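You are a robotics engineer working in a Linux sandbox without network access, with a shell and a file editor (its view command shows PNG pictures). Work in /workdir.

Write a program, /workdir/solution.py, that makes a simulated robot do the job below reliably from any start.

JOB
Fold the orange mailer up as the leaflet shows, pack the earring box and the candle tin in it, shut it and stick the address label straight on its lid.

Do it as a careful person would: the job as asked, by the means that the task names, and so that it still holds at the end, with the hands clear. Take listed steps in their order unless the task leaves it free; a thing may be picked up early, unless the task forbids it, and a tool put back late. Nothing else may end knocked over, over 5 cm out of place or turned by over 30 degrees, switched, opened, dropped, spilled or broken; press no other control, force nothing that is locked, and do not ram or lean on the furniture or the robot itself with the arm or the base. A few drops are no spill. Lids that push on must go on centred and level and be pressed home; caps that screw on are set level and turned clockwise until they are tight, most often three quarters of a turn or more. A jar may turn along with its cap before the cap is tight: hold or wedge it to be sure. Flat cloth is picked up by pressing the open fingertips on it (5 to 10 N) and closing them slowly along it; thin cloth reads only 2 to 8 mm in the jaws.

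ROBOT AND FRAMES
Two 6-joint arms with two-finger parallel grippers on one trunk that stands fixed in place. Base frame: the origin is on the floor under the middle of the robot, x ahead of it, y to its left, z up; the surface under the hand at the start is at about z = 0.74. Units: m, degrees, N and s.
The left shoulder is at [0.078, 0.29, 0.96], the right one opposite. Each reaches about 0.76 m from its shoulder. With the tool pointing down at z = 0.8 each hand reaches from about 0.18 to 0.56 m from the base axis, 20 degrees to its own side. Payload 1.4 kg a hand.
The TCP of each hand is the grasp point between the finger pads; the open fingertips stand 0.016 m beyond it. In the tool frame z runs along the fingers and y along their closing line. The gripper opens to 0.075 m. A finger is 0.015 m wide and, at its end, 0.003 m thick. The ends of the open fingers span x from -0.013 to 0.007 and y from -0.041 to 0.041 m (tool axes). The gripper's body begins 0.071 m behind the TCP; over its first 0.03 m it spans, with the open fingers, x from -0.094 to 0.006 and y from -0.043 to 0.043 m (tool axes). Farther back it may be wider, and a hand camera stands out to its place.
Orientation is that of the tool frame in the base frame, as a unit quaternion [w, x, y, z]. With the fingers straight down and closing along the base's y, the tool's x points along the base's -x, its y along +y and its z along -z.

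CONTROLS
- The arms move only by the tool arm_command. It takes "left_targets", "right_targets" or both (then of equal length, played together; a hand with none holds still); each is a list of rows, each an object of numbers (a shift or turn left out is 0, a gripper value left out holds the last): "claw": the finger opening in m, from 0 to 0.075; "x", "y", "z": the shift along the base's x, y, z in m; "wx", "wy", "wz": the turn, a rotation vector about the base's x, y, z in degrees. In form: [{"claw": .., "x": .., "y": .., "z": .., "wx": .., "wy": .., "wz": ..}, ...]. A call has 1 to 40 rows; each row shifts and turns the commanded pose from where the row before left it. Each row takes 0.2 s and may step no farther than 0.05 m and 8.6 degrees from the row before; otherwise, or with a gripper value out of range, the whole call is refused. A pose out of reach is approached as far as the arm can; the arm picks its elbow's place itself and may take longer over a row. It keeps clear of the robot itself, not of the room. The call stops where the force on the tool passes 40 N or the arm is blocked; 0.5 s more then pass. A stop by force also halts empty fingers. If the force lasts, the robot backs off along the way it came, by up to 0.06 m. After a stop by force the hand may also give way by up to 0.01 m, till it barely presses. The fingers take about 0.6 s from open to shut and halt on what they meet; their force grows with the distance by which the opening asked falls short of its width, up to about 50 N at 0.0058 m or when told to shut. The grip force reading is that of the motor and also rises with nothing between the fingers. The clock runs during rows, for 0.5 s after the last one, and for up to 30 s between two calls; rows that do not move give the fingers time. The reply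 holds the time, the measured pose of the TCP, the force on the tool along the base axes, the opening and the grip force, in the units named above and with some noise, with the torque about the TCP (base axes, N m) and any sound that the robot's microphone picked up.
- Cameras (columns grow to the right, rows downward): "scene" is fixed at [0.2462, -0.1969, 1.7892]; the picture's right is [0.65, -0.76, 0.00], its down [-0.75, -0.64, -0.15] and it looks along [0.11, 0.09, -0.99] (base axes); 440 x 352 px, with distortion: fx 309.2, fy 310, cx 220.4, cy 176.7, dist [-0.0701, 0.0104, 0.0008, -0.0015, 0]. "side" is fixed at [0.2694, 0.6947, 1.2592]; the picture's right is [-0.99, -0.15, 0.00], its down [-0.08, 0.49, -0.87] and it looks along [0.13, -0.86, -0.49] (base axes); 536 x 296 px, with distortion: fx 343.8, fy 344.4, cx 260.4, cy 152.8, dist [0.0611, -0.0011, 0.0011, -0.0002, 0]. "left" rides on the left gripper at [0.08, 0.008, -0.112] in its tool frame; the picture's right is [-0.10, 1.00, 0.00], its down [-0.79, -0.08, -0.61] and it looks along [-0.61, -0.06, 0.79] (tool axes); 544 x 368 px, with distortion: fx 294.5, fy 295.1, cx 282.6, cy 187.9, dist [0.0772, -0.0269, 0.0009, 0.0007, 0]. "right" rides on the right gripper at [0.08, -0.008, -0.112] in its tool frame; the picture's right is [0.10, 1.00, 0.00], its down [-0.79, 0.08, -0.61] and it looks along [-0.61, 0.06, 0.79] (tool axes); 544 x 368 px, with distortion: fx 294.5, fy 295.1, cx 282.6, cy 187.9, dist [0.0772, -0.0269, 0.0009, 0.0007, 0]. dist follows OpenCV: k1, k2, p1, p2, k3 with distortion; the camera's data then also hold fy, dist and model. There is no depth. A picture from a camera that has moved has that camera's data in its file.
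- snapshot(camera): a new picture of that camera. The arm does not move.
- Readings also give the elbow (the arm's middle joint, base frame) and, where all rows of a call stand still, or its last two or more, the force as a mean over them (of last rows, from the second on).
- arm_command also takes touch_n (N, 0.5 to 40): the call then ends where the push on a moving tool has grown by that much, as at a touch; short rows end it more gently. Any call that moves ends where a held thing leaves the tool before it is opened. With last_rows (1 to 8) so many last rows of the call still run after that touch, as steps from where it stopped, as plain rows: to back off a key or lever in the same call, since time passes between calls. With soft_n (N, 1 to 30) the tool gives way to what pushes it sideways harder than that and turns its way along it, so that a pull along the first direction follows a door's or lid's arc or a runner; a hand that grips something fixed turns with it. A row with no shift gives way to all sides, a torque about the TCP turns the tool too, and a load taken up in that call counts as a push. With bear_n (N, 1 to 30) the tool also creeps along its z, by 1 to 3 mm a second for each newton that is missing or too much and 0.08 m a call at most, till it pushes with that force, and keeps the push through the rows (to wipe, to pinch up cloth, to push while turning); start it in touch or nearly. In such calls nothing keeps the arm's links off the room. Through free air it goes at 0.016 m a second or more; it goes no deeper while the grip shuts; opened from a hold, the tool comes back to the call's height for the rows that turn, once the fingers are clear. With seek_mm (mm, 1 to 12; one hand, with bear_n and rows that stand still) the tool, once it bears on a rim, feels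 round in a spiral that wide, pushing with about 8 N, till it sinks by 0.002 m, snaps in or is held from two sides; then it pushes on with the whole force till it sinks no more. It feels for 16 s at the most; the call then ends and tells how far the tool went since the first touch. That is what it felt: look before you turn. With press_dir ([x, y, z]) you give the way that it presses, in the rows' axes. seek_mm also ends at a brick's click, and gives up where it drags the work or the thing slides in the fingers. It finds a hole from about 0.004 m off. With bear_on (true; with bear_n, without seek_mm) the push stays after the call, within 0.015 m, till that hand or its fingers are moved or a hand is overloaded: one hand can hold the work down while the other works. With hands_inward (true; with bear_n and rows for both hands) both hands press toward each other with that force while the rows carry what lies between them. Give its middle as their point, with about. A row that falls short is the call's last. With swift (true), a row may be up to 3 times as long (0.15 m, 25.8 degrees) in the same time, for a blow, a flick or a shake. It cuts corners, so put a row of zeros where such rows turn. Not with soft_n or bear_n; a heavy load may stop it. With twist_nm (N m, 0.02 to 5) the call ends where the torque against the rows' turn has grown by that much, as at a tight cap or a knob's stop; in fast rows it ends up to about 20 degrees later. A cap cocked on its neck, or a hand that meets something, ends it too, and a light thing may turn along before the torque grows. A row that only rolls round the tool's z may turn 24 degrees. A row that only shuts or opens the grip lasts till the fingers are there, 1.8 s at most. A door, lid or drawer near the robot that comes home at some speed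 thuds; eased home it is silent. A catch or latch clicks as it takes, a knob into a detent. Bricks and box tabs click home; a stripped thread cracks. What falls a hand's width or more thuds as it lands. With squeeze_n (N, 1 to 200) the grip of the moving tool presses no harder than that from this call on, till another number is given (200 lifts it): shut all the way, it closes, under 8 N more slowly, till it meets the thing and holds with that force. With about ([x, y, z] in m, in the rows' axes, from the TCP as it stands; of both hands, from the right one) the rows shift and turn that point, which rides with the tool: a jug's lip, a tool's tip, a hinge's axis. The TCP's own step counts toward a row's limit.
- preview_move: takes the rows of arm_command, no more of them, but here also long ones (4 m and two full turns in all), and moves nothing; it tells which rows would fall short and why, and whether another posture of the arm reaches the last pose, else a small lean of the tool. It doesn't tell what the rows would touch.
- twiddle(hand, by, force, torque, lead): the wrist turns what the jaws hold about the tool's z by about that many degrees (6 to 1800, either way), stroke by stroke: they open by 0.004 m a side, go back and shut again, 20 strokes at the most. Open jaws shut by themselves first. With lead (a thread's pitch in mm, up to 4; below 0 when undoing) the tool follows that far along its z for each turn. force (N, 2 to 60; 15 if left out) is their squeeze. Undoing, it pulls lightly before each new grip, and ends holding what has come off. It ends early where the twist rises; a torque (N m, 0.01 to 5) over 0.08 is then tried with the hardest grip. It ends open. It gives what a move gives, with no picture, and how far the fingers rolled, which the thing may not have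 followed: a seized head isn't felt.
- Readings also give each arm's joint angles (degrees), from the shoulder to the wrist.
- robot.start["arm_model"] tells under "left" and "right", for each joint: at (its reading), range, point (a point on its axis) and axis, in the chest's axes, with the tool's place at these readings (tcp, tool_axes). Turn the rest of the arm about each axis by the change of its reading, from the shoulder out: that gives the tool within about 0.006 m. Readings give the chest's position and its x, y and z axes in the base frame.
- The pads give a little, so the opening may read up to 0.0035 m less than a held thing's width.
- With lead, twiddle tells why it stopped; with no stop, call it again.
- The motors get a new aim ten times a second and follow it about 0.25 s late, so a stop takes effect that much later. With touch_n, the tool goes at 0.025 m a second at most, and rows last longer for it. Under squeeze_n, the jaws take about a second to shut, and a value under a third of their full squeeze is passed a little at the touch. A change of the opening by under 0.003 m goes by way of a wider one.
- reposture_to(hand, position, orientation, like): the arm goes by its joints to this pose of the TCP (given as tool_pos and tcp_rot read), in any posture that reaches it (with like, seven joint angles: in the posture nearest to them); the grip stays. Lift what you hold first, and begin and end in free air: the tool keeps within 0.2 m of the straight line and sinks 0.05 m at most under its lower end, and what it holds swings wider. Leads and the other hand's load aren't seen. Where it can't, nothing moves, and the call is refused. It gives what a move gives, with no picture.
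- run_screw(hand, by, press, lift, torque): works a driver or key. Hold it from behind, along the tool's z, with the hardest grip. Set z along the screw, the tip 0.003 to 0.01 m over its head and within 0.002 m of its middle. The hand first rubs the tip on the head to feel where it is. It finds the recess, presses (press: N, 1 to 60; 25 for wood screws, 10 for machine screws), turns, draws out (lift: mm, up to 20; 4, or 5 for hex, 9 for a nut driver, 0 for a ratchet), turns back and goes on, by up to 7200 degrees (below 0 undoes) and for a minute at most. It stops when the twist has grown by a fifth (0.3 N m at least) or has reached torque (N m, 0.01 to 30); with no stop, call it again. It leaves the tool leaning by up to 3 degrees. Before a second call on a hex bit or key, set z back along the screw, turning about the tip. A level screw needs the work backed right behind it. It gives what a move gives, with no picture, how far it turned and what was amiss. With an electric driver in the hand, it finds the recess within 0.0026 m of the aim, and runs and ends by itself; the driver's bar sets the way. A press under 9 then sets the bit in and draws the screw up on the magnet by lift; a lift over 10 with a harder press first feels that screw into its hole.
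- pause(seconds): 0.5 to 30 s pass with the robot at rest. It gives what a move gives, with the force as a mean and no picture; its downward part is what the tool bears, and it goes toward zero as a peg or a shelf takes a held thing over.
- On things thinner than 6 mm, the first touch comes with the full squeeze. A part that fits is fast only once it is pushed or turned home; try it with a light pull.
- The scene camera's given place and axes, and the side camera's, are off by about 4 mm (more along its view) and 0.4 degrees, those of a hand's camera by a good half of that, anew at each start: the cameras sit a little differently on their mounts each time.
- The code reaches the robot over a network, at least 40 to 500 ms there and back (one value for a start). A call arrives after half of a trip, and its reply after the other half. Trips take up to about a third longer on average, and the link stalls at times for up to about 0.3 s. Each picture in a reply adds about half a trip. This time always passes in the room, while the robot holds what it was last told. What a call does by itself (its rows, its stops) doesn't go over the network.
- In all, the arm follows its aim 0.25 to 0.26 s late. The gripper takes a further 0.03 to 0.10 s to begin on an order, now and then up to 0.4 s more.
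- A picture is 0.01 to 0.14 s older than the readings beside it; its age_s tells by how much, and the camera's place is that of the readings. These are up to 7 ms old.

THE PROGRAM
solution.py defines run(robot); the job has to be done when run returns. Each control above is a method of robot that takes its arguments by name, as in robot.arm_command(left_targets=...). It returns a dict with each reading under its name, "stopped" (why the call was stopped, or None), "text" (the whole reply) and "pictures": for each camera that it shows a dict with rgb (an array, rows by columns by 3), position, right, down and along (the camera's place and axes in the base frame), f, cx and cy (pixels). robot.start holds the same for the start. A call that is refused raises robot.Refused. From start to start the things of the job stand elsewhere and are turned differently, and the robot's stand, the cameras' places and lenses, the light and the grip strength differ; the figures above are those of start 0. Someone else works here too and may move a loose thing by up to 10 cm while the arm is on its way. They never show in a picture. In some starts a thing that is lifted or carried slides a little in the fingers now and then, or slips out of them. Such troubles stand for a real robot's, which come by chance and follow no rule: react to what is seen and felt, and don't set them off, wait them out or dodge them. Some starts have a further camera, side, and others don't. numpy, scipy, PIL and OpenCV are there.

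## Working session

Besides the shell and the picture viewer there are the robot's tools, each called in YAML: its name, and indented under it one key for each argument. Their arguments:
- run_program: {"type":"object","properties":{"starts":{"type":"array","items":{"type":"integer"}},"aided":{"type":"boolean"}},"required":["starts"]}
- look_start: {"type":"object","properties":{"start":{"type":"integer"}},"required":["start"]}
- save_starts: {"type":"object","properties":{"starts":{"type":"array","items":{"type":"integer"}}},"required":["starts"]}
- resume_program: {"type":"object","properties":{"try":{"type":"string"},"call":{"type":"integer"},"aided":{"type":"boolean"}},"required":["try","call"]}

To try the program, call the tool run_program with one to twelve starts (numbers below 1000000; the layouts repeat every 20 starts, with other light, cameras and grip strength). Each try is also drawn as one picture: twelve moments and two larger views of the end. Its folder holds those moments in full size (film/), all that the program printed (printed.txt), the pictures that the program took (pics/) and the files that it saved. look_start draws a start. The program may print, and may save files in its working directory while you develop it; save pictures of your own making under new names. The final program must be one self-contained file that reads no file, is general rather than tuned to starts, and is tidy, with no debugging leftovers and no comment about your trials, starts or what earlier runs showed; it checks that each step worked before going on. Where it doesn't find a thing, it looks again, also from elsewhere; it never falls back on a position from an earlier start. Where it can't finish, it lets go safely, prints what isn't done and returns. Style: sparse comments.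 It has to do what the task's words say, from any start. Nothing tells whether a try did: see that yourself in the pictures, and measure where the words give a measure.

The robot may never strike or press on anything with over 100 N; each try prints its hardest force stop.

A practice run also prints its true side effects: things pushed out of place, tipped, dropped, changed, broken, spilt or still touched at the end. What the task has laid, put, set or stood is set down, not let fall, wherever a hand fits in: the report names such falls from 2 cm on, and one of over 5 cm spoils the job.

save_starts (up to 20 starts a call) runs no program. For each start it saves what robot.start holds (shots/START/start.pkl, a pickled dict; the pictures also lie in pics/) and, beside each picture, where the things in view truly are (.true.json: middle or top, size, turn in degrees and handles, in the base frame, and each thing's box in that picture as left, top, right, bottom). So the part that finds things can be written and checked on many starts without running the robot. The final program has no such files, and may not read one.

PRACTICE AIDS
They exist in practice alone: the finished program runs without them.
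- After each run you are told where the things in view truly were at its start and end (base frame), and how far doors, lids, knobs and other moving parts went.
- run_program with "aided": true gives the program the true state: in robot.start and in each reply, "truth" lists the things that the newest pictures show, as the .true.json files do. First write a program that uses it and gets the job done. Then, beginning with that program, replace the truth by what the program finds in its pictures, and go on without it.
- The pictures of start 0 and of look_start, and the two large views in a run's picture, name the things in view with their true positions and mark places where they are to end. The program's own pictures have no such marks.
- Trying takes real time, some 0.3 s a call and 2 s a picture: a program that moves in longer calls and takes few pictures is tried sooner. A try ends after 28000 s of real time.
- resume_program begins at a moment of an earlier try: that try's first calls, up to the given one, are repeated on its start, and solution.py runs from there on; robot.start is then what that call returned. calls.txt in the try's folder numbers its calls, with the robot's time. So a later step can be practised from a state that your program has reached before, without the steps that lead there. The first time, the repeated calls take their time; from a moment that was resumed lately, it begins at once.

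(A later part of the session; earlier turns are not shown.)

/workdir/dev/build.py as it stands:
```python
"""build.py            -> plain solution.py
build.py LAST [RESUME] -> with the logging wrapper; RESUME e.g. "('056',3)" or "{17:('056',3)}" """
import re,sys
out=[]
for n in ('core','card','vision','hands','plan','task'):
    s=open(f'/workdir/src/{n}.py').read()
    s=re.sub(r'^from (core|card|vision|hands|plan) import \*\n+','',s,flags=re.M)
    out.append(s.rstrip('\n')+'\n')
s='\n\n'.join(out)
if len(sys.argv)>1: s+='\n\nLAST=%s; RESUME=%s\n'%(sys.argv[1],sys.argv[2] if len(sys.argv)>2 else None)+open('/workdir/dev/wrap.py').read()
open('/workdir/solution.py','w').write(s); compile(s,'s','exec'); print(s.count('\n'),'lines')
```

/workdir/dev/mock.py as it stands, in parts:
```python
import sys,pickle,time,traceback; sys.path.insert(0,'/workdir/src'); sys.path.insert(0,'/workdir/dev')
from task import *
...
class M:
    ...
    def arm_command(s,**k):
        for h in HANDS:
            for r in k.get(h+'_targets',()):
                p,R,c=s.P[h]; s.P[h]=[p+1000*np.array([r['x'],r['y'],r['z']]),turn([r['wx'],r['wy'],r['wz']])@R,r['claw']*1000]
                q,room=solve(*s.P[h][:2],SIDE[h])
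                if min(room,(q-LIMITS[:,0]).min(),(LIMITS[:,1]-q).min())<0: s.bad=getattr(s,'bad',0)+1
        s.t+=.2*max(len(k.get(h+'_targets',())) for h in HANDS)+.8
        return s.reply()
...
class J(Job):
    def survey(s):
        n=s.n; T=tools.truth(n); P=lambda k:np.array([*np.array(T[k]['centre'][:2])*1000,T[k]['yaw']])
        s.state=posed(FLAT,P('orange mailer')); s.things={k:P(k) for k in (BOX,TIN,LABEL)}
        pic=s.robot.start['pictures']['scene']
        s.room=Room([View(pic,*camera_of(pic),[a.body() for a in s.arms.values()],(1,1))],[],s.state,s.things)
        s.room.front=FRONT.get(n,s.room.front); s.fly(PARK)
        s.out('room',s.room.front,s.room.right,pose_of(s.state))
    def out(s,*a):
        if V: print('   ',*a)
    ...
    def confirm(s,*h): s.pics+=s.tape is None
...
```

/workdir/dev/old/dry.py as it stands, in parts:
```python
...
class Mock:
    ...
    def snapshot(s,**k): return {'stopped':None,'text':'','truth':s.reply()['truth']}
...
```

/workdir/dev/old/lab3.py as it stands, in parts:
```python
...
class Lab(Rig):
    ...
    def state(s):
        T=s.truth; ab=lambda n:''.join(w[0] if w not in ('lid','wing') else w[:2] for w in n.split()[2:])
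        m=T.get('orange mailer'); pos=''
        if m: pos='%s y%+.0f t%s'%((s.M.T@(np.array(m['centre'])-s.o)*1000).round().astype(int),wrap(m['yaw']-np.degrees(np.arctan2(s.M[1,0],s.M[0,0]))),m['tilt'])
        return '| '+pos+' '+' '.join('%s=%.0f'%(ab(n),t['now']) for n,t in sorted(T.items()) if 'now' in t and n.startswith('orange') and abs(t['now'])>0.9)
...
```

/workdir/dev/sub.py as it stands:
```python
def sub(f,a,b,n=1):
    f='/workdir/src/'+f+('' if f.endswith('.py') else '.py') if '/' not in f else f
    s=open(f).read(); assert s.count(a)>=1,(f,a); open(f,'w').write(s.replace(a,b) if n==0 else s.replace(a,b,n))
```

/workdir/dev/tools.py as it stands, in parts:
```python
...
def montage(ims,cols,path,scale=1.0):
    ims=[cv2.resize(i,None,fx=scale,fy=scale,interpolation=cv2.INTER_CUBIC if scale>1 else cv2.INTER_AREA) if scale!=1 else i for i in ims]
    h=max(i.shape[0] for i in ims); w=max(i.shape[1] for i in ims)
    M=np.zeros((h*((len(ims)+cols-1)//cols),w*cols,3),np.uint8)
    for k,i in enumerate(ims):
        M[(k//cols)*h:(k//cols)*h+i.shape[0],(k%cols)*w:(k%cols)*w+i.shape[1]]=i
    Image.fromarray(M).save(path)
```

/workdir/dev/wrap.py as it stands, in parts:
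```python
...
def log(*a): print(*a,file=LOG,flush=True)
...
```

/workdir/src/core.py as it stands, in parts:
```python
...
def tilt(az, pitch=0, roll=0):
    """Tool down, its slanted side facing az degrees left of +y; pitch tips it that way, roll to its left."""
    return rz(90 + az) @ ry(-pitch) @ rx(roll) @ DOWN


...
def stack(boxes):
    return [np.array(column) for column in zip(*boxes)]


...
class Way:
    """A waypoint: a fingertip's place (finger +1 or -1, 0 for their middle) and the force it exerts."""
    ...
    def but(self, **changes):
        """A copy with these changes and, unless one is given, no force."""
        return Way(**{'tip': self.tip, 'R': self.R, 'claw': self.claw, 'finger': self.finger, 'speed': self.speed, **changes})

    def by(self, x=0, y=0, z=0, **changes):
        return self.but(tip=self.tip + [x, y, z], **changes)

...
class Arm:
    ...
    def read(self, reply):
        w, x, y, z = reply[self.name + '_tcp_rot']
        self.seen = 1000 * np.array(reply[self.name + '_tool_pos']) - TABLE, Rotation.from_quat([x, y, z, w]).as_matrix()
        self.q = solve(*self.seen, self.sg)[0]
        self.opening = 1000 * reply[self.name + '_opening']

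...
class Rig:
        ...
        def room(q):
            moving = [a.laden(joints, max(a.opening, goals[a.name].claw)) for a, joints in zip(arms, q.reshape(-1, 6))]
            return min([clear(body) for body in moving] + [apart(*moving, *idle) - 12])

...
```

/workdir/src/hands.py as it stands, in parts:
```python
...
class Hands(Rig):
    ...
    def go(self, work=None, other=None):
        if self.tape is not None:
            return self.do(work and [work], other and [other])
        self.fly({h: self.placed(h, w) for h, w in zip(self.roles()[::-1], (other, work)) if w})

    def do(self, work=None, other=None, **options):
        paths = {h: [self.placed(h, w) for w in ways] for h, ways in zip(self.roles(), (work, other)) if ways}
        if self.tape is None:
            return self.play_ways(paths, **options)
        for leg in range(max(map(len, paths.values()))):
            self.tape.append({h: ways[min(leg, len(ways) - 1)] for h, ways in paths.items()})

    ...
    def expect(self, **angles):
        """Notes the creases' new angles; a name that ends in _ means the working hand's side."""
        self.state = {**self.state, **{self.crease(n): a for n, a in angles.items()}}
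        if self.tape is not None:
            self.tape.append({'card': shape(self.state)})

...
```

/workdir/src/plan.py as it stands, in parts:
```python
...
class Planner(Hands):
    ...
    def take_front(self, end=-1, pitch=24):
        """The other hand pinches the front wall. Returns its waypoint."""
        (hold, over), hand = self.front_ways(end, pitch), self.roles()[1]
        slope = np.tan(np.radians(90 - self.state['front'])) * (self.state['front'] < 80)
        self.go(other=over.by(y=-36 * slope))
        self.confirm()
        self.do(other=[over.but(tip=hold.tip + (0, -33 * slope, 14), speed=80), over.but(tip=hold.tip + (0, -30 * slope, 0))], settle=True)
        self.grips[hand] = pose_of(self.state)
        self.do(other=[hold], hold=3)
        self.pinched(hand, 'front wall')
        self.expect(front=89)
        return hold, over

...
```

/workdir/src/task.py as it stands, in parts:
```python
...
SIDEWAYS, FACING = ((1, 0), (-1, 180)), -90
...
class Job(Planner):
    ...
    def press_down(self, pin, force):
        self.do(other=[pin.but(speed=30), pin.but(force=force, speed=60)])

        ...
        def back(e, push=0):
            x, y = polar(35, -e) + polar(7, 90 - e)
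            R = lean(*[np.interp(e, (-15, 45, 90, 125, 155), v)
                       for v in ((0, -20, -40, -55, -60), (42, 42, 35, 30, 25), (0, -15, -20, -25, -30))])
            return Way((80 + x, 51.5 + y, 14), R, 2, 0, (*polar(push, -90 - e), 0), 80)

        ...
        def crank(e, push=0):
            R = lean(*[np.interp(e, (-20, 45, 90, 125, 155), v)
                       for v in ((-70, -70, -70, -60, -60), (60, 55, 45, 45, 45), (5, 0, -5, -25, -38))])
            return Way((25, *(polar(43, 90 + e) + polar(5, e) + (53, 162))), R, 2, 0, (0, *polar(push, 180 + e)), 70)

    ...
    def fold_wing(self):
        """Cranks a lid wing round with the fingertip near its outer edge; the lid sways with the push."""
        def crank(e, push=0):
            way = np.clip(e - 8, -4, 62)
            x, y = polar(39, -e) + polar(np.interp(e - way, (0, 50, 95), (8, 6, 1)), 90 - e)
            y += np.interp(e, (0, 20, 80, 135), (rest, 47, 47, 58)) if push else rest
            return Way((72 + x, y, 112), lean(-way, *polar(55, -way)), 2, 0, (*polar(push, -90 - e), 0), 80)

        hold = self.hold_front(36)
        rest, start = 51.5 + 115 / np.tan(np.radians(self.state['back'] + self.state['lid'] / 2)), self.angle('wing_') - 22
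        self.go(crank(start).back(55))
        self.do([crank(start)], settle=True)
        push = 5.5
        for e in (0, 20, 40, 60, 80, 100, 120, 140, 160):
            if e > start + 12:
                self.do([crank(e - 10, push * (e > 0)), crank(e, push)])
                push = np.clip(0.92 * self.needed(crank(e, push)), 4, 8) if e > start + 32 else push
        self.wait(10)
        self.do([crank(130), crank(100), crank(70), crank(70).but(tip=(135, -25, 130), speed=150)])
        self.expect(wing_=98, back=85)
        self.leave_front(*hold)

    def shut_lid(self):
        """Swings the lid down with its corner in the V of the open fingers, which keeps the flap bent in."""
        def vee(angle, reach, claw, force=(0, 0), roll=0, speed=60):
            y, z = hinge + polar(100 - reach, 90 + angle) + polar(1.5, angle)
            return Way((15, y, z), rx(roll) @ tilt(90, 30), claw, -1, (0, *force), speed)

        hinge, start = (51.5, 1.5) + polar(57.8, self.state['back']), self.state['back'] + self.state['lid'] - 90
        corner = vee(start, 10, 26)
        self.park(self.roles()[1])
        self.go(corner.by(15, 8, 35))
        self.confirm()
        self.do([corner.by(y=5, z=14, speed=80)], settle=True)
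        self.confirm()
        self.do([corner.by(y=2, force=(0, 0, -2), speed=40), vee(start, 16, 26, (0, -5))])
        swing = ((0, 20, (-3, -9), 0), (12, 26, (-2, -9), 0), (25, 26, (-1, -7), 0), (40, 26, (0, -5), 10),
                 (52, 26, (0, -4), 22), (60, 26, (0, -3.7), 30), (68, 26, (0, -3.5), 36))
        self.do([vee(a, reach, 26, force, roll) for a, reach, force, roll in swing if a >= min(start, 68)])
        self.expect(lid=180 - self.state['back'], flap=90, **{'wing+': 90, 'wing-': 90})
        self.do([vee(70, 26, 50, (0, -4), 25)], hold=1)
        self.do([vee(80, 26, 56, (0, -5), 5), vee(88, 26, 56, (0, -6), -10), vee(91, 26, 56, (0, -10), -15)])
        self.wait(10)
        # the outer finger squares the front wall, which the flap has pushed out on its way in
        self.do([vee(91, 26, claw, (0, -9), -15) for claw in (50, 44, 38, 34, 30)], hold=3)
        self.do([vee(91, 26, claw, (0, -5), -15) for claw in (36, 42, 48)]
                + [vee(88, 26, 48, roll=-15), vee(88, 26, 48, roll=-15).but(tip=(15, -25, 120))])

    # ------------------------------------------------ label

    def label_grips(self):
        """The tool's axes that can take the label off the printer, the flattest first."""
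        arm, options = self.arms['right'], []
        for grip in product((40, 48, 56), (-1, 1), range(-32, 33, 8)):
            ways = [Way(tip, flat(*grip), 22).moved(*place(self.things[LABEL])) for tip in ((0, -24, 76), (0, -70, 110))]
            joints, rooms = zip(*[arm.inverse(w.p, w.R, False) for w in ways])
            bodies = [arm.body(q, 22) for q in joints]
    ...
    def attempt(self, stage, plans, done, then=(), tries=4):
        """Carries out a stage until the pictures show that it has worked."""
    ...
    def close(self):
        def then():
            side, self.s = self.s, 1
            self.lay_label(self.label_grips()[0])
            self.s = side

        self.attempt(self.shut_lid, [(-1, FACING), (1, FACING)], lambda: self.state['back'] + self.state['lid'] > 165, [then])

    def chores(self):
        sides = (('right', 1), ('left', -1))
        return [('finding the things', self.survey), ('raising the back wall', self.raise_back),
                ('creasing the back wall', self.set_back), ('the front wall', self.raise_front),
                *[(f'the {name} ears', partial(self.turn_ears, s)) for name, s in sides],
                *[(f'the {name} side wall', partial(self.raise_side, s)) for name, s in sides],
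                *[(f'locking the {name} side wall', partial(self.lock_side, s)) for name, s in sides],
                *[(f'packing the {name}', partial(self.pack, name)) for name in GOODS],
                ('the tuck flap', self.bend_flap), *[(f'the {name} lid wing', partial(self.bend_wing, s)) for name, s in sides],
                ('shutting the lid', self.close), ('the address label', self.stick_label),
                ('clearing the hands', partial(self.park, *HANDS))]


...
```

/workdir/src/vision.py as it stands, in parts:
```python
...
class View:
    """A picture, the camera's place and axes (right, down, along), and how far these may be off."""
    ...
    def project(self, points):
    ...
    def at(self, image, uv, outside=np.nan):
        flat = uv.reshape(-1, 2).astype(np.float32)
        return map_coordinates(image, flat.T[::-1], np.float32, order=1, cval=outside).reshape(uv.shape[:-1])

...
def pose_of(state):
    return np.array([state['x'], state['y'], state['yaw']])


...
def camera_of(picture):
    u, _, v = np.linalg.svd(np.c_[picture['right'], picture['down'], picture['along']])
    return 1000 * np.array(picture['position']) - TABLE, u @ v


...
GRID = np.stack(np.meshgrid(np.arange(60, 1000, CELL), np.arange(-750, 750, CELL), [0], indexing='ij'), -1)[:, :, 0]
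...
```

resume_program:
  try: "066_start17"
  call: 431
  aided: true

```text
start 17: the program ran to its end; ended at 933 s after 110 calls; force stops 0; side effects: none; picture: runs/068_start17/film.png
truly, at the start (base frame, m): orange mailer middle [0.376, -0.01, 0.741], turned -97.0 degrees; earring box middle [0.351, 0.301, 0.748], turned -130.0 degrees; orange mailer inside top [0.38, -0.011, 0.743], turned -97.0 degrees; candle tin middle [0.451, 0.268, 0.748], turned -139.0 degrees; address label middle [0.388, -0.325, 0.815], turned -88.0 degrees; orange mailer right front ear middle [0.285, -0.102, 0.741], turned to -0.0 degrees (shut 90.0, open 0.0); orange mailer front wall middle [0.296, 0.0, 0.741], turned to 0.0 degrees (shut 90.0, open 0.0); orange mailer right outer wall middle [0.362, -0.122, 0.741], turned to -0.0 degrees (shut 90.0, open 0.0); orange mailer right wall top middle [0.358, -0.154, 0.741], turned to -0.0 degrees (shut 90.0, open 0.0); orange mailer right inner wall middle [0.354, -0.185, 0.741], turned to -0.0 degrees (shut 90.0, open 0.0); orange mailer left inner wall middle [0.398, 0.165, 0.741], turned to -0.0 degrees (shut 90.0, open 0.0); orange mailer left wall top middle [0.394, 0.134, 0.741], turned to -0.0 degrees (shut 90.0, open 0.0); orange mailer left front ear middle [0.31, 0.101, 0.741], turned to -0.0 degrees (shut 90.0, open 0.0); orange mailer left outer wall middle [0.39, 0.102, 0.741], turned to -0.0 degrees (shut 90.0, open 0.0); orange mailer right back ear middle [0.442, -0.121, 0.741], turned to 0.0 degrees (shut 90.0, open 0.0); orange mailer back wall middle [0.456, -0.02, 0.741], turned to -0.0 degrees (shut 90.0, open 0.0)
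truly, at the end (base frame, m): orange mailer middle [0.402, 0.006, 0.741], turned -61.0 degrees; earring box middle [0.429, -0.015, 0.751], turned -147.0 degrees; orange mailer inside top [0.406, 0.008, 0.743], turned -61.0 degrees; address label middle [0.388, -0.325, 0.815], turned -88.0 degrees; orange mailer left wall top middle [0.363, 0.077, 0.8], turned to 89.8 degrees (shut 90.0, open 0.0); orange mailer left lid wing middle [0.372, 0.068, 0.788], turned to 98.9 degrees (shut 90.0, open 0.0); orange mailer left outer wall middle [0.362, 0.079, 0.771], turned to 89.5 degrees (shut 90.0, open 0.0); orange mailer left back ear middle [0.391, 0.092, 0.771], turned to 89.4 degrees (shut 90.0, open 0.0); orange mailer left inner wall middle [0.365, 0.073, 0.771], turned to 89.5 degrees (shut 90.0, open 0.0); orange mailer left front ear middle [0.335, 0.061, 0.771], turned to 89.4 degrees (shut 90.0, open 0.0); orange mailer lid middle [0.409, 0.01, 0.808], turned to 84.6 degrees (shut 90.0, open 0.0); orange mailer right wall top middle [0.441, -0.064, 0.8], turned to 89.8 degrees (shut 90.0, open 0.0); orange mailer tuck flap middle [0.362, -0.016, 0.792], turned to 89.4 degrees (shut 90.0, open 0.0); orange mailer right lid wing middle [0.439, -0.052, 0.788], turned to 99.1 degrees (shut 90.0, open 0.0); orange mailer right front ear middle [0.413, -0.079, 0.771], turned to 89.4 degrees (shut 90.0, open 0.0); orange mailer back wall middle [0.449, 0.033, 0.771], turned to 85.1 degrees (shut 90.0, open 0.0)
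truly, parts that move: orange mailer right front ear turns from 90 (shut) to 0 (open) degrees: -0 at the start, -0 to 89.4 on the way, 89.4 at the end; orange mailer front wall turns from 90 (shut) to 0 (open) degrees: 0 at the start, 0 to 89.4 on the way, 83.5 at the end; orange mailer right outer wall turns from 90 (shut) to 0 (open) degrees: -0 at the start, -0 to 89.5 on the way, 89.5 at the end; orange mailer right wall top turns from 90 (shut) to 0 (open) degrees: -0 at the start, -0 to 91.7 on the way, 89.8 at the end; orange mailer right inner wall turns from 90 (shut) to 0 (open) degrees: -0 at the start, -0 to 89.5 on the way, 89.5 at the end; orange mailer left inner wall turns from 90 (shut) to 0 (open) degrees: -0 at the start, -0 to 89.5 on the way, 89.5 at the end; orange mailer left wall top turns from 90 (shut) to 0 (open) degrees: -0 at the start, -0 to 93.1 on the way, 89.8 at the end; orange mailer left front ear turns from 90 (shut) to 0 (open) degrees: -0 at the start, -0 to 89.4 on the way, 89.4 at the end
reached the end
```

```bash
cd /workdir; cat runs/068_start17/log.txt | sed 's/o+90 t+90 i+90 f+9. b+..//; s/o-90 t-90 i-90 f-9. b-..//' | cut -c1-190
```

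```text
== 13 the right lid wing call 431 t 737 cpu 0
  AT 431 (442 44 -89) s 1 leeway 17
  LOOK 433 (445 44 -89)  F86 B90 T77   | true (0 -4 -0) F89 B85 L6 T76 t+92 b-89 o-90 t-93 i-86 | cpu 0.2
    435 l(-39 -52 32) e(0 0 -1) F(-1 -1 1) o34.6 | (1 -1 -0) 
    436 l(-39 -52 32) e(0 5 3) F(0 -2 1) o2.4 | (-0 6 -0) F87 t-92 i-88
    437 l(-39 -52 32) e(-2 4 -2)r(1 1 -1) F(2 -1 12) o2.4 | (-0 5 -0) 
  LOOK 439 r (448 46 -90)  F88 B89 T78   | true (2 -1 1) F88 B85 L6 o+90 t+91 i+88 b-89 o-90 t-91 i-88 | cpu 0.3
    443 r(105 75 112) e(-1 2 5) F(1 1 0) o1.1 | (2 -1 1) 
    444 r(111 61 112) e(-3 -12 -2)r(-3 -0 1) F(-1 6 -1) o1.1 | (2 -1 -0) B87 w+8
    445 r(111 41 112) e(-8 -8 4)r(-1 1 2) F(1 4 -1) o1.1 | (2 -2 -0) B91 w+15
    446 r(107 28 112) e(-2 -1 3) F(2 5 -1) o1.2 | (2 -2 -0) w+25
    447 r(98 17 112) e(-5 -0 9)r(1 1 1) F(2 4 -2) o1.1 | (2 -2 -0) T68 w+54
    448 r(86 10 112) e(0 4 9)r(2 2 -1) F(3 1 -1) o1.1 | (2 -2 -0) F89 L11 w+73
    449 r(72 11 112) e(-6 0 13)r(2 2 1) F(3 -2 0) o1.1 | (1 -1 1) L3 w+116
    450 r(57 19 112) e(-5 3 13)r(2 3 0) F(4 -3 1) o1.1 | (1 -1 1) w+140
    451 r(44 31 112) e(-2 8 18)r(3 3 -1) F(3 -3 1) o1.1 | (1 -1 1) w+148
    452 r(36 44 112) e(1 9 17)r(3 2 -1) F(2 -4 1) o0.9 | (1 -1 1) B84 L-1 w+167
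    454 r(135 -25 130) e(-0 2 9)r(2 2 0) F(-1 1 -0) o1.1 | (-0 -0 1) w+100
    455 l(-37 -64 32) e(0 1 0) F(-0 2 -1) o26.5 | (-0 -0 1) 
    456 l(-55 -67 85) e(0 3 0) F(1 1 -1) o26.5 | (-0 -1 1) L4
  LOOK 461 l r (448 46 -89)  F88 B86 T70  w+100  | true (0 -1 -0) L4 T68 b+89 o+90 t+91 i+88 w+100 o-90 t-91 i-88 | cpu 1.1
== 14 the left lid wing call 461 t 788 cpu 2
  SHOVE 461 (448 46 -89) (400 -20 -90)
  LOOK 464 (450 46 -89)  F88 B87 T70  w+100  | true (-0 -3 -0) F89 B84 L4 T68 b+89 o+90 t+91 i+88 w+100 t-91 i-88 | cpu 0.2
    467 r(44 -52 32) e(1 -0 -0) F(3 -3 1) o34.0 | (0 -1 -0) 
    468 r(44 -52 32) e(0 4 7) F(1 -3 1) o2.6 | (1 6 -0) t4 F84 t+91 i+89
    469 r(108 -103 32) e(-6 9 5)r(2 1 1) F(-1 2 -0) o2.6 | (57 -40 -0) t3 
    470 r(44 -57 32) e(-1 4 2) F(-1 3 -1) o26.4 | (-7 10 1) 
    471 r(55 -60 85) e(-1 -0 2) F(-1 -0 -2) o26.4 | (-7 9 1) 
  LOOK 476 l r (410 -13 -89)  F84 B87 T69  w+101  | true (0 -1 0) F85 L5 T68 f+89 o+90 t+91 w+100 f-89 b-89 o-90 t-91 i-89 | cpu 0.6
  AT 476 (410 -13 -89) s -1 leeway 28
  LOOK 478 (412 -13 -90)  F83 B88 T68  w+101  | true (-0 -3 1) F85 B84 L5 T68 f+89 b+89 o+90 t+91 i+89 w+100 t-91 | cpu 0.2
    480 r(39 -52 32) e(-0 0 1) F(0 0 1) o34.2 | (0 -1 0) 
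    481 r(39 -52 32) e(0 3 2) F(1 -2 2) o2.0 | (0 4 0) F88
    482 r(39 -52 32) e(2 1 -3) F(-2 0 14) o2.0 | (0 4 0) 
  LOOK 484 l (414 -13 -89)  F88 B87 T69  w+102  | true (-0 0 -0) F89 B84 L5 f+89 b+89 o+90 t+90 i+89 w+99 f-89 i-89 | cpu 0.3
    488 l(-105 80 112) e(1 0 1) F(-1 3 -2) o0.8 | (-0 0 -0) 
    489 l(-111 65 112) e(3 -12 -3)r(-3 0 -1) F(1 3 0) o0.8 | (-0 0 -0) w-7
    490 l(-111 41 112) e(6 -8 2)r(-2 -1 -1) F(-1 5 0) o0.8 | (-0 -1 -0) w-18
    491 l(-107 28 112) e(4 -3 1) F(-2 5 -2) o0.8 | (-0 -1 -0) w-34
    492 l(-98 17 112) e(4 1 4) F(-2 3 -2) o0.8 | (-0 -1 -0) w-54
    493 l(-86 10 112) e(1 6 6) F(-3 3 -0) o0.8 | (-0 -1 -0) w-74
    494 l(-72 11 112) e(6 0 4) F(-2 -2 2) o0.8 | (-0 -1 -0) w-114
    495 l(-57 19 112) e(6 3 6) F(-3 -1 2) o1.0 | (-0 -1 -0) w-139
    496 l(-44 31 112) e(3 8 10)r(1 -1 1) F(-3 -2 -0) o0.8 | (-0 0 -0) L1 t-90 w-150
    497 l(-36 44 112) e(0 9 10)r(1 -1 1) F(-3 -4 0) o1.0 | (-0 0 -0) w-166
    499 l(-135 -25 130) e(2 2 3) F(2 3 -2) o1.1 | (-0 0 -0) w-99
    500 r(39 -62 32) e(-0 1 -0) F(-1 2 -1) o26.6 | (-0 0 -0) 
    501 r(57 -65 85) e(0 -2 -1) F(-1 -2 -3) o26.6 | (1 0 -0) 
  LOOK 507 l r (414 -14 -89)  F88 B85 T68  w+102  w-100 | true (0 -0 0) F89 L3 T68 o+90 t+90 w+99 f-89 b-89 o-90 t-90 i-89 w-99 | cpu 0.9
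== 15 shutting the lid call 507 t 867 cpu 6
  SHOVE 507 (414 -14 -89) (400 20 -60)
  LOOK 510 (416 -13 -90)  F87 B86 T68  w+102  w-100 | true (1 -2 1) F89 B84 L3 T68 t+90 i+89 b-89 o-90 t-90 i-89 w-99 | cpu 0.1
    513 l(-44 -52 32) e(0 1 2) F(-1 0 1) o34.4 | (0 -0 0) L3 i-89
    514 l(-44 -52 32) e(0 4 6) F(-1 -3 2) o2.6 | (0 7 0) t3 
    515 l(-46 -81 32) e(4 9 6)r(2 -1 -0) F(3 2 1) o2.6 | (-30 -2 29) t3 
    516 l(-44 -57 32) e(5 3 3) F(1 1 -1) o26.4 | (9 9 0) 
    517 l(-55 -60 85) e(2 1 2) F(0 0 -1) o26.4 | (9 9 0) 
  LOOK 523 l r (411 17 -60)  F86 B85 T68  w+102  w-100 | true (0 1 -0) F86 L5 T68 f+89 t+90 i+90 w+99 f-89 b-89 o-90 t-90 i-89 w-99 | cpu 0.4
  AT 523 (411 17 -60) s -1 leeway 30
  LOOK 526 (411 14 -60)  F88 B74 T68  w+102  w-100 | true (-2 2 -0) B84 L5 T68 t+90 w+99 f-89 b-89 o-90 t-90 i-89 w-99 | cpu 0.1
    528 l(-15 67 163) e(-0 -0 -1) F(-2 1 3) o25.7 | (5 0 -0) L6 T97
  LOOK 529 (414 11 -60)  F88 B74 T68  w+101  w-100 | true (-1 1 0) B84 L6 T97 t+90 w+99 f-89 b-89 o-90 t-90 i-89 w-99 | cpu 0.1
    530 l(-15 61 143) e(0 -5 1)r(-1 -0 -1) F(-3 -1 9) o26.8 | (5 1 -0) t7 L22 T116
    531 l(-15 -12 88) e(1 -4 -10)r(-1 1 -1) F(-1 -0 3) o26.7 | (4 3 -1) L85 T113
    532 l(-15 -13 86) e(-2 3 -7) F(1 1 1) o49.7 | (3 -1 -1) F83 L82 T90
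    533 l(-15 -18 59) e(-3 11 1)r(2 1 1) F(-4 -0 14) o55.5 | (3 -8 -1) L98 T80
    535 l(-15 -18 59) e(-1 3 2) F(-3 -1 13) o29.3 | (4 -12 -1) B87 L96 T83
    536 l(-15 -25 120) e(-1 1 -6) F(0 -1 -2) o48.0 | (5 -14 -1) L85 T89
  LOOK 541 l r (401 6 -61)  F88 B85 L83 T76  w+90  w-90 | true (1 0 -0) B85 L85 T89 f+89 t+90 w+99 f-89 b-89 o-90 t-90 i-90 w-99 | cpu 1.4
END 541 932.1
```

```bash
cd /workdir; for r in 066_start13 063_start3; do awk '/^== 15/,/^== 16/' runs/$r/log.txt | sed 's/o+90 t+90 i+90 f+9. b+..//; s/o-90 t-90 i-90 f-9. b-..//' | cut -c1-190 | tail -14; awk '/^== 16/,0' runs/$r/log.txt | grep -E "L[0-9]|END" |  sed 's/o+90 t+90 i+90 f+9. b+..//; s/o-90 t-90 i-90 f-9. b-..//' | cut -c1-190 | tail -5; done; ls runs/068_start17/pics | tail -4
```

```text
== 15 shutting the lid call 468 t 908 cpu 38
  AT 468 (421 40 -90) s -1 leeway 30
  LOOK 471 (421 40 -90)  F86 B84 T75  w+94  w-100 | true (-0 1 -0) B84 L-1 T75 t+93 w+94 f-89 b-89 o-90 t-93 i-86 w-99 | cpu 0.1
    474 l(-15 74 162) e(0 -1 0) F(-1 -2 2) o25.9 | (7 3 -1) L0 T100
  LOOK 475 (423 33 -91)  F87 B85 T75  w+94  w-100 | true (0 1 -0) B84 T100 t+93 w+94 f-89 b-89 o-90 t-93 i-86 w-99 | cpu 0.1
    476 l(-15 68 142) e(-0 -3 10) F(-0 2 11) o26.0 | (7 3 -1) L8 T116
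    477 l(-15 -11 88) e(1 -4 -7) F(1 1 3) o25.6 | (11 21 -2) F84 B91 L77 T97 t-93 i-86
    478 l(-15 -12 86) e(-1 -0 -5) F(-1 -0 3) o49.8 | (10 11 -0) 
    479 l(-15 -17 59) e(-2 2 1) F(-2 -2 12) o55.5 | (8 8 1) L91 T88
    481 l(-15 -17 59) e(-1 -5 1) F(-1 -2 11) o29.3 | (10 1 1) 
    482 l(-15 -25 120) e(2 -4 -5) F(-1 -2 -1) o47.6 | (10 0 2) L86 T92
  LOOK 487 l r (420 29 -89)  F89 B90 L93 T84  w+90  w-90 | true (-1 1 1) L86 T92 f+89 b+89 o+90 t+92 i+87 w+94 f-89 t-93 w-99 | cpu 1.3
== 16 the address label call 487 t 955 cpu 40
  LOOK 510 (420 23 -88)  F89 B90 L93 T84  w+90  w-90 | true (-7 1 0) F84 L86 T92 t+92 w+94 f-89 b-89 o-90 t-93 i-86 w-99 | cpu 0.2
  LOOK 514 (422 24 -89)  F89 B91 L93 T84  w+90  w-90 | true (-6 -0 1) F84 L86 T92 t+92 w+94 f-89 b-89 o-90 t-93 i-86 w-99 | cpu 0.1
    517 r(12 -23 67) e(-2 2 5) F(0 1 1) o12.1 | (-1 -0 -0) B91 L91 T88
  LOOK 526 l r (429 38 -86)  F88 B91 L92 T85  w+90  w-90 | true (-0 2 0) F84 L91 T88 f+89 t+92 f-89 b-90 o-90 t-93 i-86 w-99 | cpu 0.2
END 529 1040.6
    474 l(-28 -52 30) e(1 -2 1) F(-1 -1 0) o1.9 | (-19 7 34) 
    475 l(-44 -57 30) e(-1 -1 0) F(1 1 -0) o38.1 | (-3 -9 -1) 
    476 l(-73 -60 96) e(0 -0 2) F(1 1 -1) o38.1 | (-3 -9 -1) 
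  LOOK 482 l r (397 17 -51)  F91 B85 T72  w+89 o-90 t-88 i-92 f-94 b-91 w-101 | true (-3 -5 -0) T69 f+89 t+95 w+91 f-89 b-89 o-90 t-94 i-86 w-100 | cpu 0.7
  AT 482 (397 17 -51) s -1 leeway 30
  LOOK 484 (397 18 -51)  F91 B86 T72  w+90 o-90 t-88 i-92 f-94 b-91 w-101 | true (-3 -6 -0) B85 T69 f+89 t+95 w+91 b-89 o-90 t-94 i-86 w-100 | cpu 0.2
    487 l(-15 70 163) e(2 0 2) F(-2 -0 1) o26.0 | (4 -3 -0) T93
    488 l(-15 65 143) e(1 -5 7) F(-3 -2 11) o26.1 | (4 -3 -0) L14 T116
    489 l(-15 -12 88) e(-1 -2 -7) F(2 -1 3) o26.9 | (1 4 -0) B89 L78 T112
    490 l(-15 -13 86) e(-3 7 -1)r(2 0 1) F(-0 -1 3) o49.8 | (-0 3 -0) F85 L72 T98
    491 l(-15 -18 59) e(-4 11 3)r(3 0 1) F(-4 -0 16) o55.7 | (-2 -12 5) L93 T86
    493 l(-15 -25 120) e(-4 1 -7) F(-0 0 -1) o55.7 | (-1 -13 5) 
  LOOK 498 l r (393 10 -47)  F87 B92 L93 T84  w+90 o-90 t-88 i-92 f-94 b-91 w-90 | true (-5 -5 1) F85 B90 L93 T87 f+89 t+94 f-89 b-89 o-90 t-94 i-86 w-100 | cpu 1.6
== 16 the address label call 498 t 858 cpu 21
  LOOK 516 (395 7 -47)  F87 B91 L93 T84  w+90 o-90 t-88 i-92 f-94 b-91 w-90 | true (-8 -5 1) F85 B90 L93 T87 t+94 w+91 f-89 b-89 o-90 t-94 i-86 w-100 | cpu 0.1
  LOOK 531 l r (395 9 -46)  F87 B91 L93 T84  w+90 o-90 t-88 i-92 f-94 b-91 w-90 | true (-4 -5 -0) F85 L92 T87 f+89 t+94 w+91 f-89 b-89 o-90 t-94 i-86 w-100 | cpu 0.3
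END 531 925.6
590_left.json
590_left.png
591_right.json
591_right.png
```

```bash
cd /workdir; python - <<'E'
import sys; sys.path.insert(0,'/workdir/dev')
from sub import sub
sub('plan',"""        self.grips[hand] = pose_of(self.state)
        self.do(other=[hold], hold=3)
""","""        self.grips[hand] = pose_of(self.state)
        if self.state['flap'] > 30:
            self.do(other=[hold.but(claw=28)], hold=1)
        self.do(other=[hold], hold=3)
""")
sub('task',"self.go(crank(start).back(55))","self.go(crank(start).by(28, 10, 14))")
t=open('/workdir/src/task.py').read()
a=t.index("        # the outer finger squares"); b=t.index("    # ------------------------------------------------ label")
sub('task',t[a:b],'''        self.do([vee(88, 26, 56, roll=-15), vee(88, 26, 56, roll=-15).but(tip=(15, -25, 120))])

    def square_up(self):
        """One hand presses the lid down and forward, the other pushes back the front wall, which the flap has forced out."""
        press, push = Way((-22, -15, 60), tilt(-90, 35), 2), Way((42, -56, 44), tilt(20, 42), 2)
        self.go(push.by(y=-35, z=22), press.by(x=-15, z=45))
        self.confirm()
        self.do([push.by(y=-18, speed=80)], [press.by(z=16, speed=80)], settle=True)
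        self.press_down(press, (0, -3, -15))
        self.do([push.but(speed=25), push.by(y=3, force=(0, 4.5, 0), speed=30)], hold=5)
        self.do([push.by(y=-12, speed=50), push.by(y=-35, z=22)])
        self.do(other=[press.but(speed=60), press.by(z=45, speed=100)])
        self.expect(front=89, back=90, lid=91, flap=88)

''')
sub('task','''        self.attempt(self.shut_lid, [(-1, FACING), (1, FACING)], lambda: self.state['back'] + self.state['lid'] > 165, [then])
''','''        self.attempt(self.shut_lid, [(-1, FACING), (1, FACING)], lambda: self.state['back'] + self.state['lid'] > 160, [then])

    def square(self):
        self.attempt(self.square_up, [(1, FACING), (-1, FACING)], lambda: self.state['back'] + self.state['lid'] > 172)
''')
sub('task',"('shutting the lid', self.close), ","('shutting the lid', self.close), ('pressing the lid home', self.square),\n                ")
E
cat > /tmp/b.py <<'E'
import sys; sys.path.insert(0,'/workdir/dev')
from mock import *
ims=[]
for n in (19,16):
    m=M(pickle.load(open(f'/workdir/shots/{n}/start.pkl','rb'))); j=J(m); j.n=n; j.pics=0; j.moves=''; j.survey()
    pic=m.start['pictures']['scene']; v=View(pic,*camera_of(pic),[],(1,1)); uv=v.project(GRID)
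    top=np.stack([v.at(v.rgb[...,c],uv,0) for c in range(3)],-1); top[j.room.low==0,2]=255; top[j.room.tall<=0,1]*=.5
    ims.append(cv2.resize(top[::-1,::-1].astype(np.uint8).copy(),None,fx=1.5,fy=1.5))
tools.montage(ims,2,'/workdir/v/a.png')
E
python /tmp/b.py; python dev/build.py 18 "{17:('066',13),11:('066',13),12:('066',13),10:('066',13)}"
```

```text
2206 lines
```

View /workdir/v/a.png

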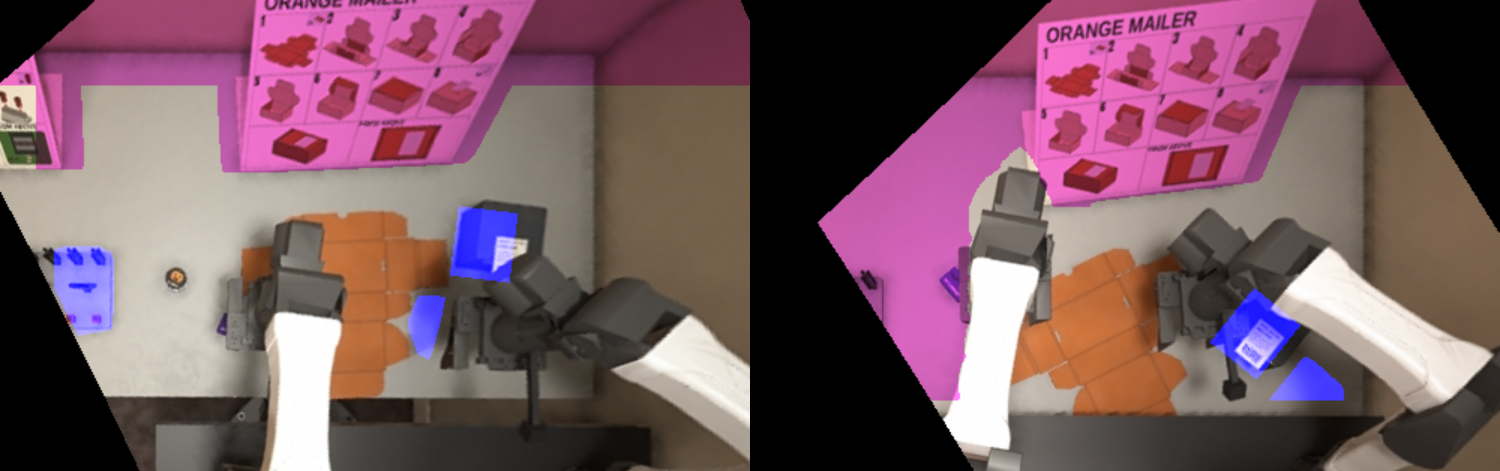

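resume_program:
  try: "066_start17"
  call: 431
  aided: true

```text
start 17: the program ran to its end; ended at 998 s after 155 calls; force stops 1, the hardest at 45 N; side effects: none; picture: runs/069_start17/film.png
truly, at the start (base frame, m): orange mailer middle [0.376, -0.01, 0.741], turned -97.0 degrees; earring box middle [0.351, 0.301, 0.748], turned -130.0 degrees; orange mailer inside top [0.38, -0.011, 0.743], turned -97.0 degrees; candle tin middle [0.451, 0.268, 0.748], turned -139.0 degrees; address label middle [0.388, -0.325, 0.815], turned -88.0 degrees; orange mailer right front ear middle [0.285, -0.102, 0.741], turned to -0.0 degrees (shut 90.0, open 0.0); orange mailer front wall middle [0.296, 0.0, 0.741], turned to 0.0 degrees (shut 90.0, open 0.0); orange mailer right outer wall middle [0.362, -0.122, 0.741], turned to -0.0 degrees (shut 90.0, open 0.0); orange mailer right wall top middle [0.358, -0.154, 0.741], turned to -0.0 degrees (shut 90.0, open 0.0); orange mailer right inner wall middle [0.354, -0.185, 0.741], turned to -0.0 degrees (shut 90.0, open 0.0); orange mailer left inner wall middle [0.398, 0.165, 0.741], turned to -0.0 degrees (shut 90.0, open 0.0); orange mailer left wall top middle [0.394, 0.134, 0.741], turned to -0.0 degrees (shut 90.0, open 0.0); orange mailer left front ear middle [0.31, 0.101, 0.741], turned to -0.0 degrees (shut 90.0, open 0.0); orange mailer left outer wall middle [0.39, 0.102, 0.741], turned to -0.0 degrees (shut 90.0, open 0.0); orange mailer right back ear middle [0.442, -0.121, 0.741], turned to 0.0 degrees (shut 90.0, open 0.0); orange mailer back wall middle [0.456, -0.02, 0.741], turned to -0.0 degrees (shut 90.0, open 0.0)
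truly, at the end (base frame, m): orange mailer middle [0.396, 0.006, 0.741], turned -60.0 degrees; earring box middle [0.413, -0.021, 0.751], turned -148.0 degrees; orange mailer inside top [0.399, 0.008, 0.743], turned -60.0 degrees; address label middle [0.392, -0.325, 0.815], turned -90.0 degrees; orange mailer left wall top middle [0.355, 0.075, 0.799], turned to 91.6 degrees (shut 90.0, open 0.0); orange mailer left lid wing middle [0.365, 0.068, 0.783], turned to 97.7 degrees (shut 90.0, open 0.0); orange mailer left outer wall middle [0.354, 0.078, 0.771], turned to 89.5 degrees (shut 90.0, open 0.0); orange mailer left inner wall middle [0.357, 0.072, 0.771], turned to 87.7 degrees (shut 90.0, open 0.0); orange mailer left back ear middle [0.383, 0.091, 0.771], turned to 89.4 degrees (shut 90.0, open 0.0); orange mailer lid middle [0.402, 0.009, 0.803], turned to 89.9 degrees (shut 90.0, open 0.0); orange mailer tuck flap middle [0.356, -0.017, 0.782], turned to 88.3 degrees (shut 90.0, open 0.0); orange mailer front wall middle [0.351, -0.021, 0.77], turned to 88.5 degrees (shut 90.0, open 0.0); orange mailer back wall middle [0.442, 0.033, 0.771], turned to 85.4 degrees (shut 90.0, open 0.0); label feeder middle [0.433, -0.323, 0.777], turned -88.0 degrees; orange mailer right lid wing middle [0.434, -0.051, 0.783], turned to 100.8 degrees (shut 90.0, open 0.0); orange mailer right wall top middle [0.437, -0.063, 0.799], turned to 90.7 degrees (shut 90.0, open 0.0)
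truly, parts that move: orange mailer right front ear turns from 90 (shut) to 0 (open) degrees: -0 at the start, -0 to 89.4 on the way, 89.4 at the end; orange mailer front wall turns from 90 (shut) to 0 (open) degrees: 0 at the start, 0 to 90.6 on the way, 88.5 at the end; orange mailer right outer wall turns from 90 (shut) to 0 (open) degrees: -0 at the start, -0 to 89.5 on the way, 89.5 at the end; orange mailer right wall top turns from 90 (shut) to 0 (open) degrees: -0 at the start, -0 to 91.7 on the way, 90.7 at the end; orange mailer right inner wall turns from 90 (shut) to 0 (open) degrees: -0 at the start, -0 to 88.6 on the way, 88.6 at the end; orange mailer left inner wall turns from 90 (shut) to 0 (open) degrees: -0 at the start, -0 to 87.7 on the way, 87.7 at the end; orange mailer left wall top turns from 90 (shut) to 0 (open) degrees: -0 at the start, -0 to 93.1 on the way, 91.6 at the end; orange mailer left front ear turns from 90 (shut) to 0 (open) degrees: -0 at the start, -0 to 89.4 on the way, 89.4 at the end
a move was stopped: stopped in row 1 (right hand): the force on the tool passed its limit at 45 N (the readings are from after the stop); the commanded pose is now the measured one
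gave up at the address label
```

```bash
cd /workdir; cat > dev/lg.sh <<'E'
# sh dev/lg.sh RUNDIR FROM TO : compact log of chores FROM..TO-1
awk "/^== $2 /{p=1} /^== $3 /{p=0} p" runs/$1/log.txt | sed 's/o+90 t+90 i+90 f+9. b+..//; s/o-90 t-90 i-90 f-9. b-..//; s/ | cpu.*//; s/ [fbo][+-]\(89\|90\)//g' | cut -c1-170
E
sh dev/lg.sh 069_start17 13 15 | grep -E "==|AT|SHOVE|TROUB|39 -52|135 "; sh dev/lg.sh 069_start17 15 99
```

```text
== 13 the right lid wing call 431 t 737 cpu 0
  SHOVE 431 (442 44 -89) (420 20 -90)
  AT 447 (423 20 -89) s 1 leeway 30
    452 l(-39 -52 32) e(-1 0 1) F(-1 -0 1) o34.5 | (0 -0 0) 
    453 l(-39 -52 32) e(-0 1 2) F(-0 -2 0) o27.4 | (0 -0 0) 
    454 l(-39 -52 32) e(-1 2 2) F(-0 -2 0) o2.6 | (1 2 -1) 
    455 l(-39 -52 32) e(-3 2 0) F(1 0 14) o2.6 | (1 2 -1) 
    472 r(135 -25 130) e(-1 1 7)r(1 1 -0) F(-1 2 -2) o2.8 | (-1 -0 1) w+101
== 14 the left lid wing call 479 t 812 cpu 3
  SHOVE 479 (428 20 -89) (400 0 -90)
  AT 495 (405 2 -89) s -1 leeway 30
    500 r(39 -52 32) e(1 -2 -1) F(1 0 1) o34.6 | (-1 -1 -1) 
    501 r(39 -52 32) e(2 -2 -2) F(1 -2 1) o28.3 | (-1 -1 -1) 
    502 r(39 -52 32) e(1 -2 -1) F(-0 -3 2) o2.3 | (-1 -2 -1) 
    503 r(39 -52 32) e(2 -3 -4) F(0 -2 16) o2.3 | (-1 -1 -1) 
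    519 l(-135 -25 130) e(-1 -0 4) F(-0 1 0) o1.5 | (1 -1 -1) w-98
== 15 shutting the lid call 527 t 890 cpu 7
  SHOVE 527 (406 1 -90) (400 20 -60)
  LOOK 530 (407 2 -90)  F88 B87 T70  w+104  w-98 | true (1 -3 -0) F90 B84 L3 T69 t+91 i+88 t-92 i-87 w-98
    532 l(-44 -52 32) e(1 -0 -0) F(-0 -0 1) o34.7 | (0 -2 -0) 
    533 l(-44 -52 32) e(1 0 2) F(-1 -1 1) o27.8 | (0 -2 -0) 
    534 l(-44 -52 32) e(1 0 2) F(-0 -1 -0) o2.7 | (0 0 -0) 
    535 l(-31 -73 32) e(2 1 2) F(2 2 -1) o2.7 | (-18 -6 30) 
    536 l(-44 -57 32) e(0 0 0) F(2 1 -1) o26.7 | (1 -1 0) 
    537 l(-55 -60 85) e(-0 -0 2) F(0 2 -2) o26.7 | (1 -1 0) 
  LOOK 543 l r (400 19 -60)  F90 B85 T70  w+102  w-98 | true (-0 -0 0) F90 L3 T69 t+91 i+88 w+101 t-92 i-87 w-98
  AT 543 (400 19 -60) s -1 leeway 30
  LOOK 546 (400 18 -60)  F91 B74 T70  w+102  w-98 | true (-1 0 -0) F90 B84 L3 T69 t+91 w+101 t-92 i-87 w-98
    548 l(-15 68 163) e(0 0 1) F(-1 1 3) o26.0 | (7 1 -1) L6 T92
  LOOK 549 (405 11 -61)  F92 B74 T70  w+102  w-98 | true (-2 2 0) F90 B84 L6 T92 t+91 w+101 t-92 i-87 w-98
    550 l(-15 63 143) e(0 -7 1)r(-2 0 -0) F(-1 -0 10) o26.4 | (7 1 -1) t7 L21 T116
    551 l(-15 -12 88) e(1 -5 -11)r(-1 1 -1) F(-0 0 4) o26.7 | (7 2 -1) L84 T113
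    552 l(-15 -13 86) e(0 4 -5)r(1 1 0) F(0 0 1) o49.6 | (7 1 -1) F84 L79 T92 t-92 i-87
    553 l(-15 -18 59) e(-0 10 2)r(2 1 1) F(-3 2 13) o55.4 | (6 -7 -1) L97 T81
    555 l(-15 -25 120) e(0 1 -5) F(1 1 -2) o55.6 | (7 -10 0) L84 T90
  LOOK 560 l r (394 8 -60)  F88 B86 L95 T78  w+90  w-90 | true (0 1 -0) B85 L84 T90 t+91 w+101 t-92 i-87 w-98
== 16 pressing the lid home call 560 t 953 cpu 10
  AT 560 (394 8 -60) s 1 leeway 16
  LOOK 563 (395 7 -60)  F86 B86 L95 T78  w+90  w-90 | true (-0 1 0) F84 L84 T90 t+91 w+101 t-92 i-87 w-98
    566 r(42 -74 44) e(0 1 1) F(-0 -2 0) o1.5 l(-22 -15 76) e(0 -1 -1) F(-1 -1 2) o1.4 | (3 1 -0) L87
    567 l(-22 -15 60) e(-1 -3 -1) F(-4 1 23) o1.4 | (3 1 -0) L97 T81
    568 r(42 -53 44) e(1 -5 -1)r(-1 -0 0) F(0 -6 1) o1.4 | (3 1 -0) F88
    569 r(42 -91 66) e(-1 2 2) F(-0 3 -2) o1.5 | (3 1 -0) 
    570 l(-22 -15 105) e(-2 -2 -4) F(0 -0 -2) o1.4 | (3 1 -0) L90 T88
  LOOK 576 l r (396 5 -60)  F92 B86 L89 T89  w+90  w-90 | true (-0 1 -0) F88 L90 T88 t+91 i+89 w+101 t-92 i-88 w-98
== 17 the address label call 576 t 979 cpu 11
  AT 576 (396 5 -60) s 1 leeway 30
  SEEK 579 address label (387 -326 -88) (388 -325 75 -88 0)
    582 r(258 -219 76) e(-0 1 -0) F(-0 -2 1) o22.1 | (-0 1 -0) 
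    583 r(270 -196 76) e(-1 0 -0) F(-2 -1 1) o22.1 | (-0 1 -0) 
  ! 584 stopped in row 1 (right hand): the force on the tool passed its limit at 45 N (the readings are from after the stop); the commanded pose is now the measured one
    584 r(270 -196 76) e(3 6 9)r(2 -1 0) F(1 0 0) o0.4 | (-0 1 -0) 
  TROUBLE 584 a move was stopped: stopped in row 1 (right hand): the force on the tool passed its limit at 45 N (the readings are from after the stop); the commanded pose
GAVE UP the address label
```

```bash
cd /workdir
cp solution.py /tmp/keep.py; cat > solution.py <<'E'
import cv2,json
def run(robot):
    for c in ('right','scene'):
        r=robot.snapshot(camera=c)
    print([t for t in r.get('truth',[]) if 'label' in t['name']])
    print(r['right_tool_pos'],r['right_tcp_rot'])
    for k in range(6):
        r=robot.arm_command(right_targets=[dict(claw=[.018,.014,.010,.006,.003,0][k])]*4)
        print(r['stopped'],r['right_tool_pos'],r['right_opening'],r['right_wrist_force'],r['right_gripper_force'])
        if k in(2,5): robot.snapshot(camera='right')
E
cat runs/069_start17/calls.txt | tail -10
```

```text
577 983.1 s arm_command
578 984.2 s pause
579 984.3 s snapshot
580 989.1 s arm_command
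581 990.4 s arm_command
582 991.8 s arm_command
583 993.2 s arm_command
584 994.2 s arm_command
585 995.6 s arm_command
586 997.4 s arm_command
```

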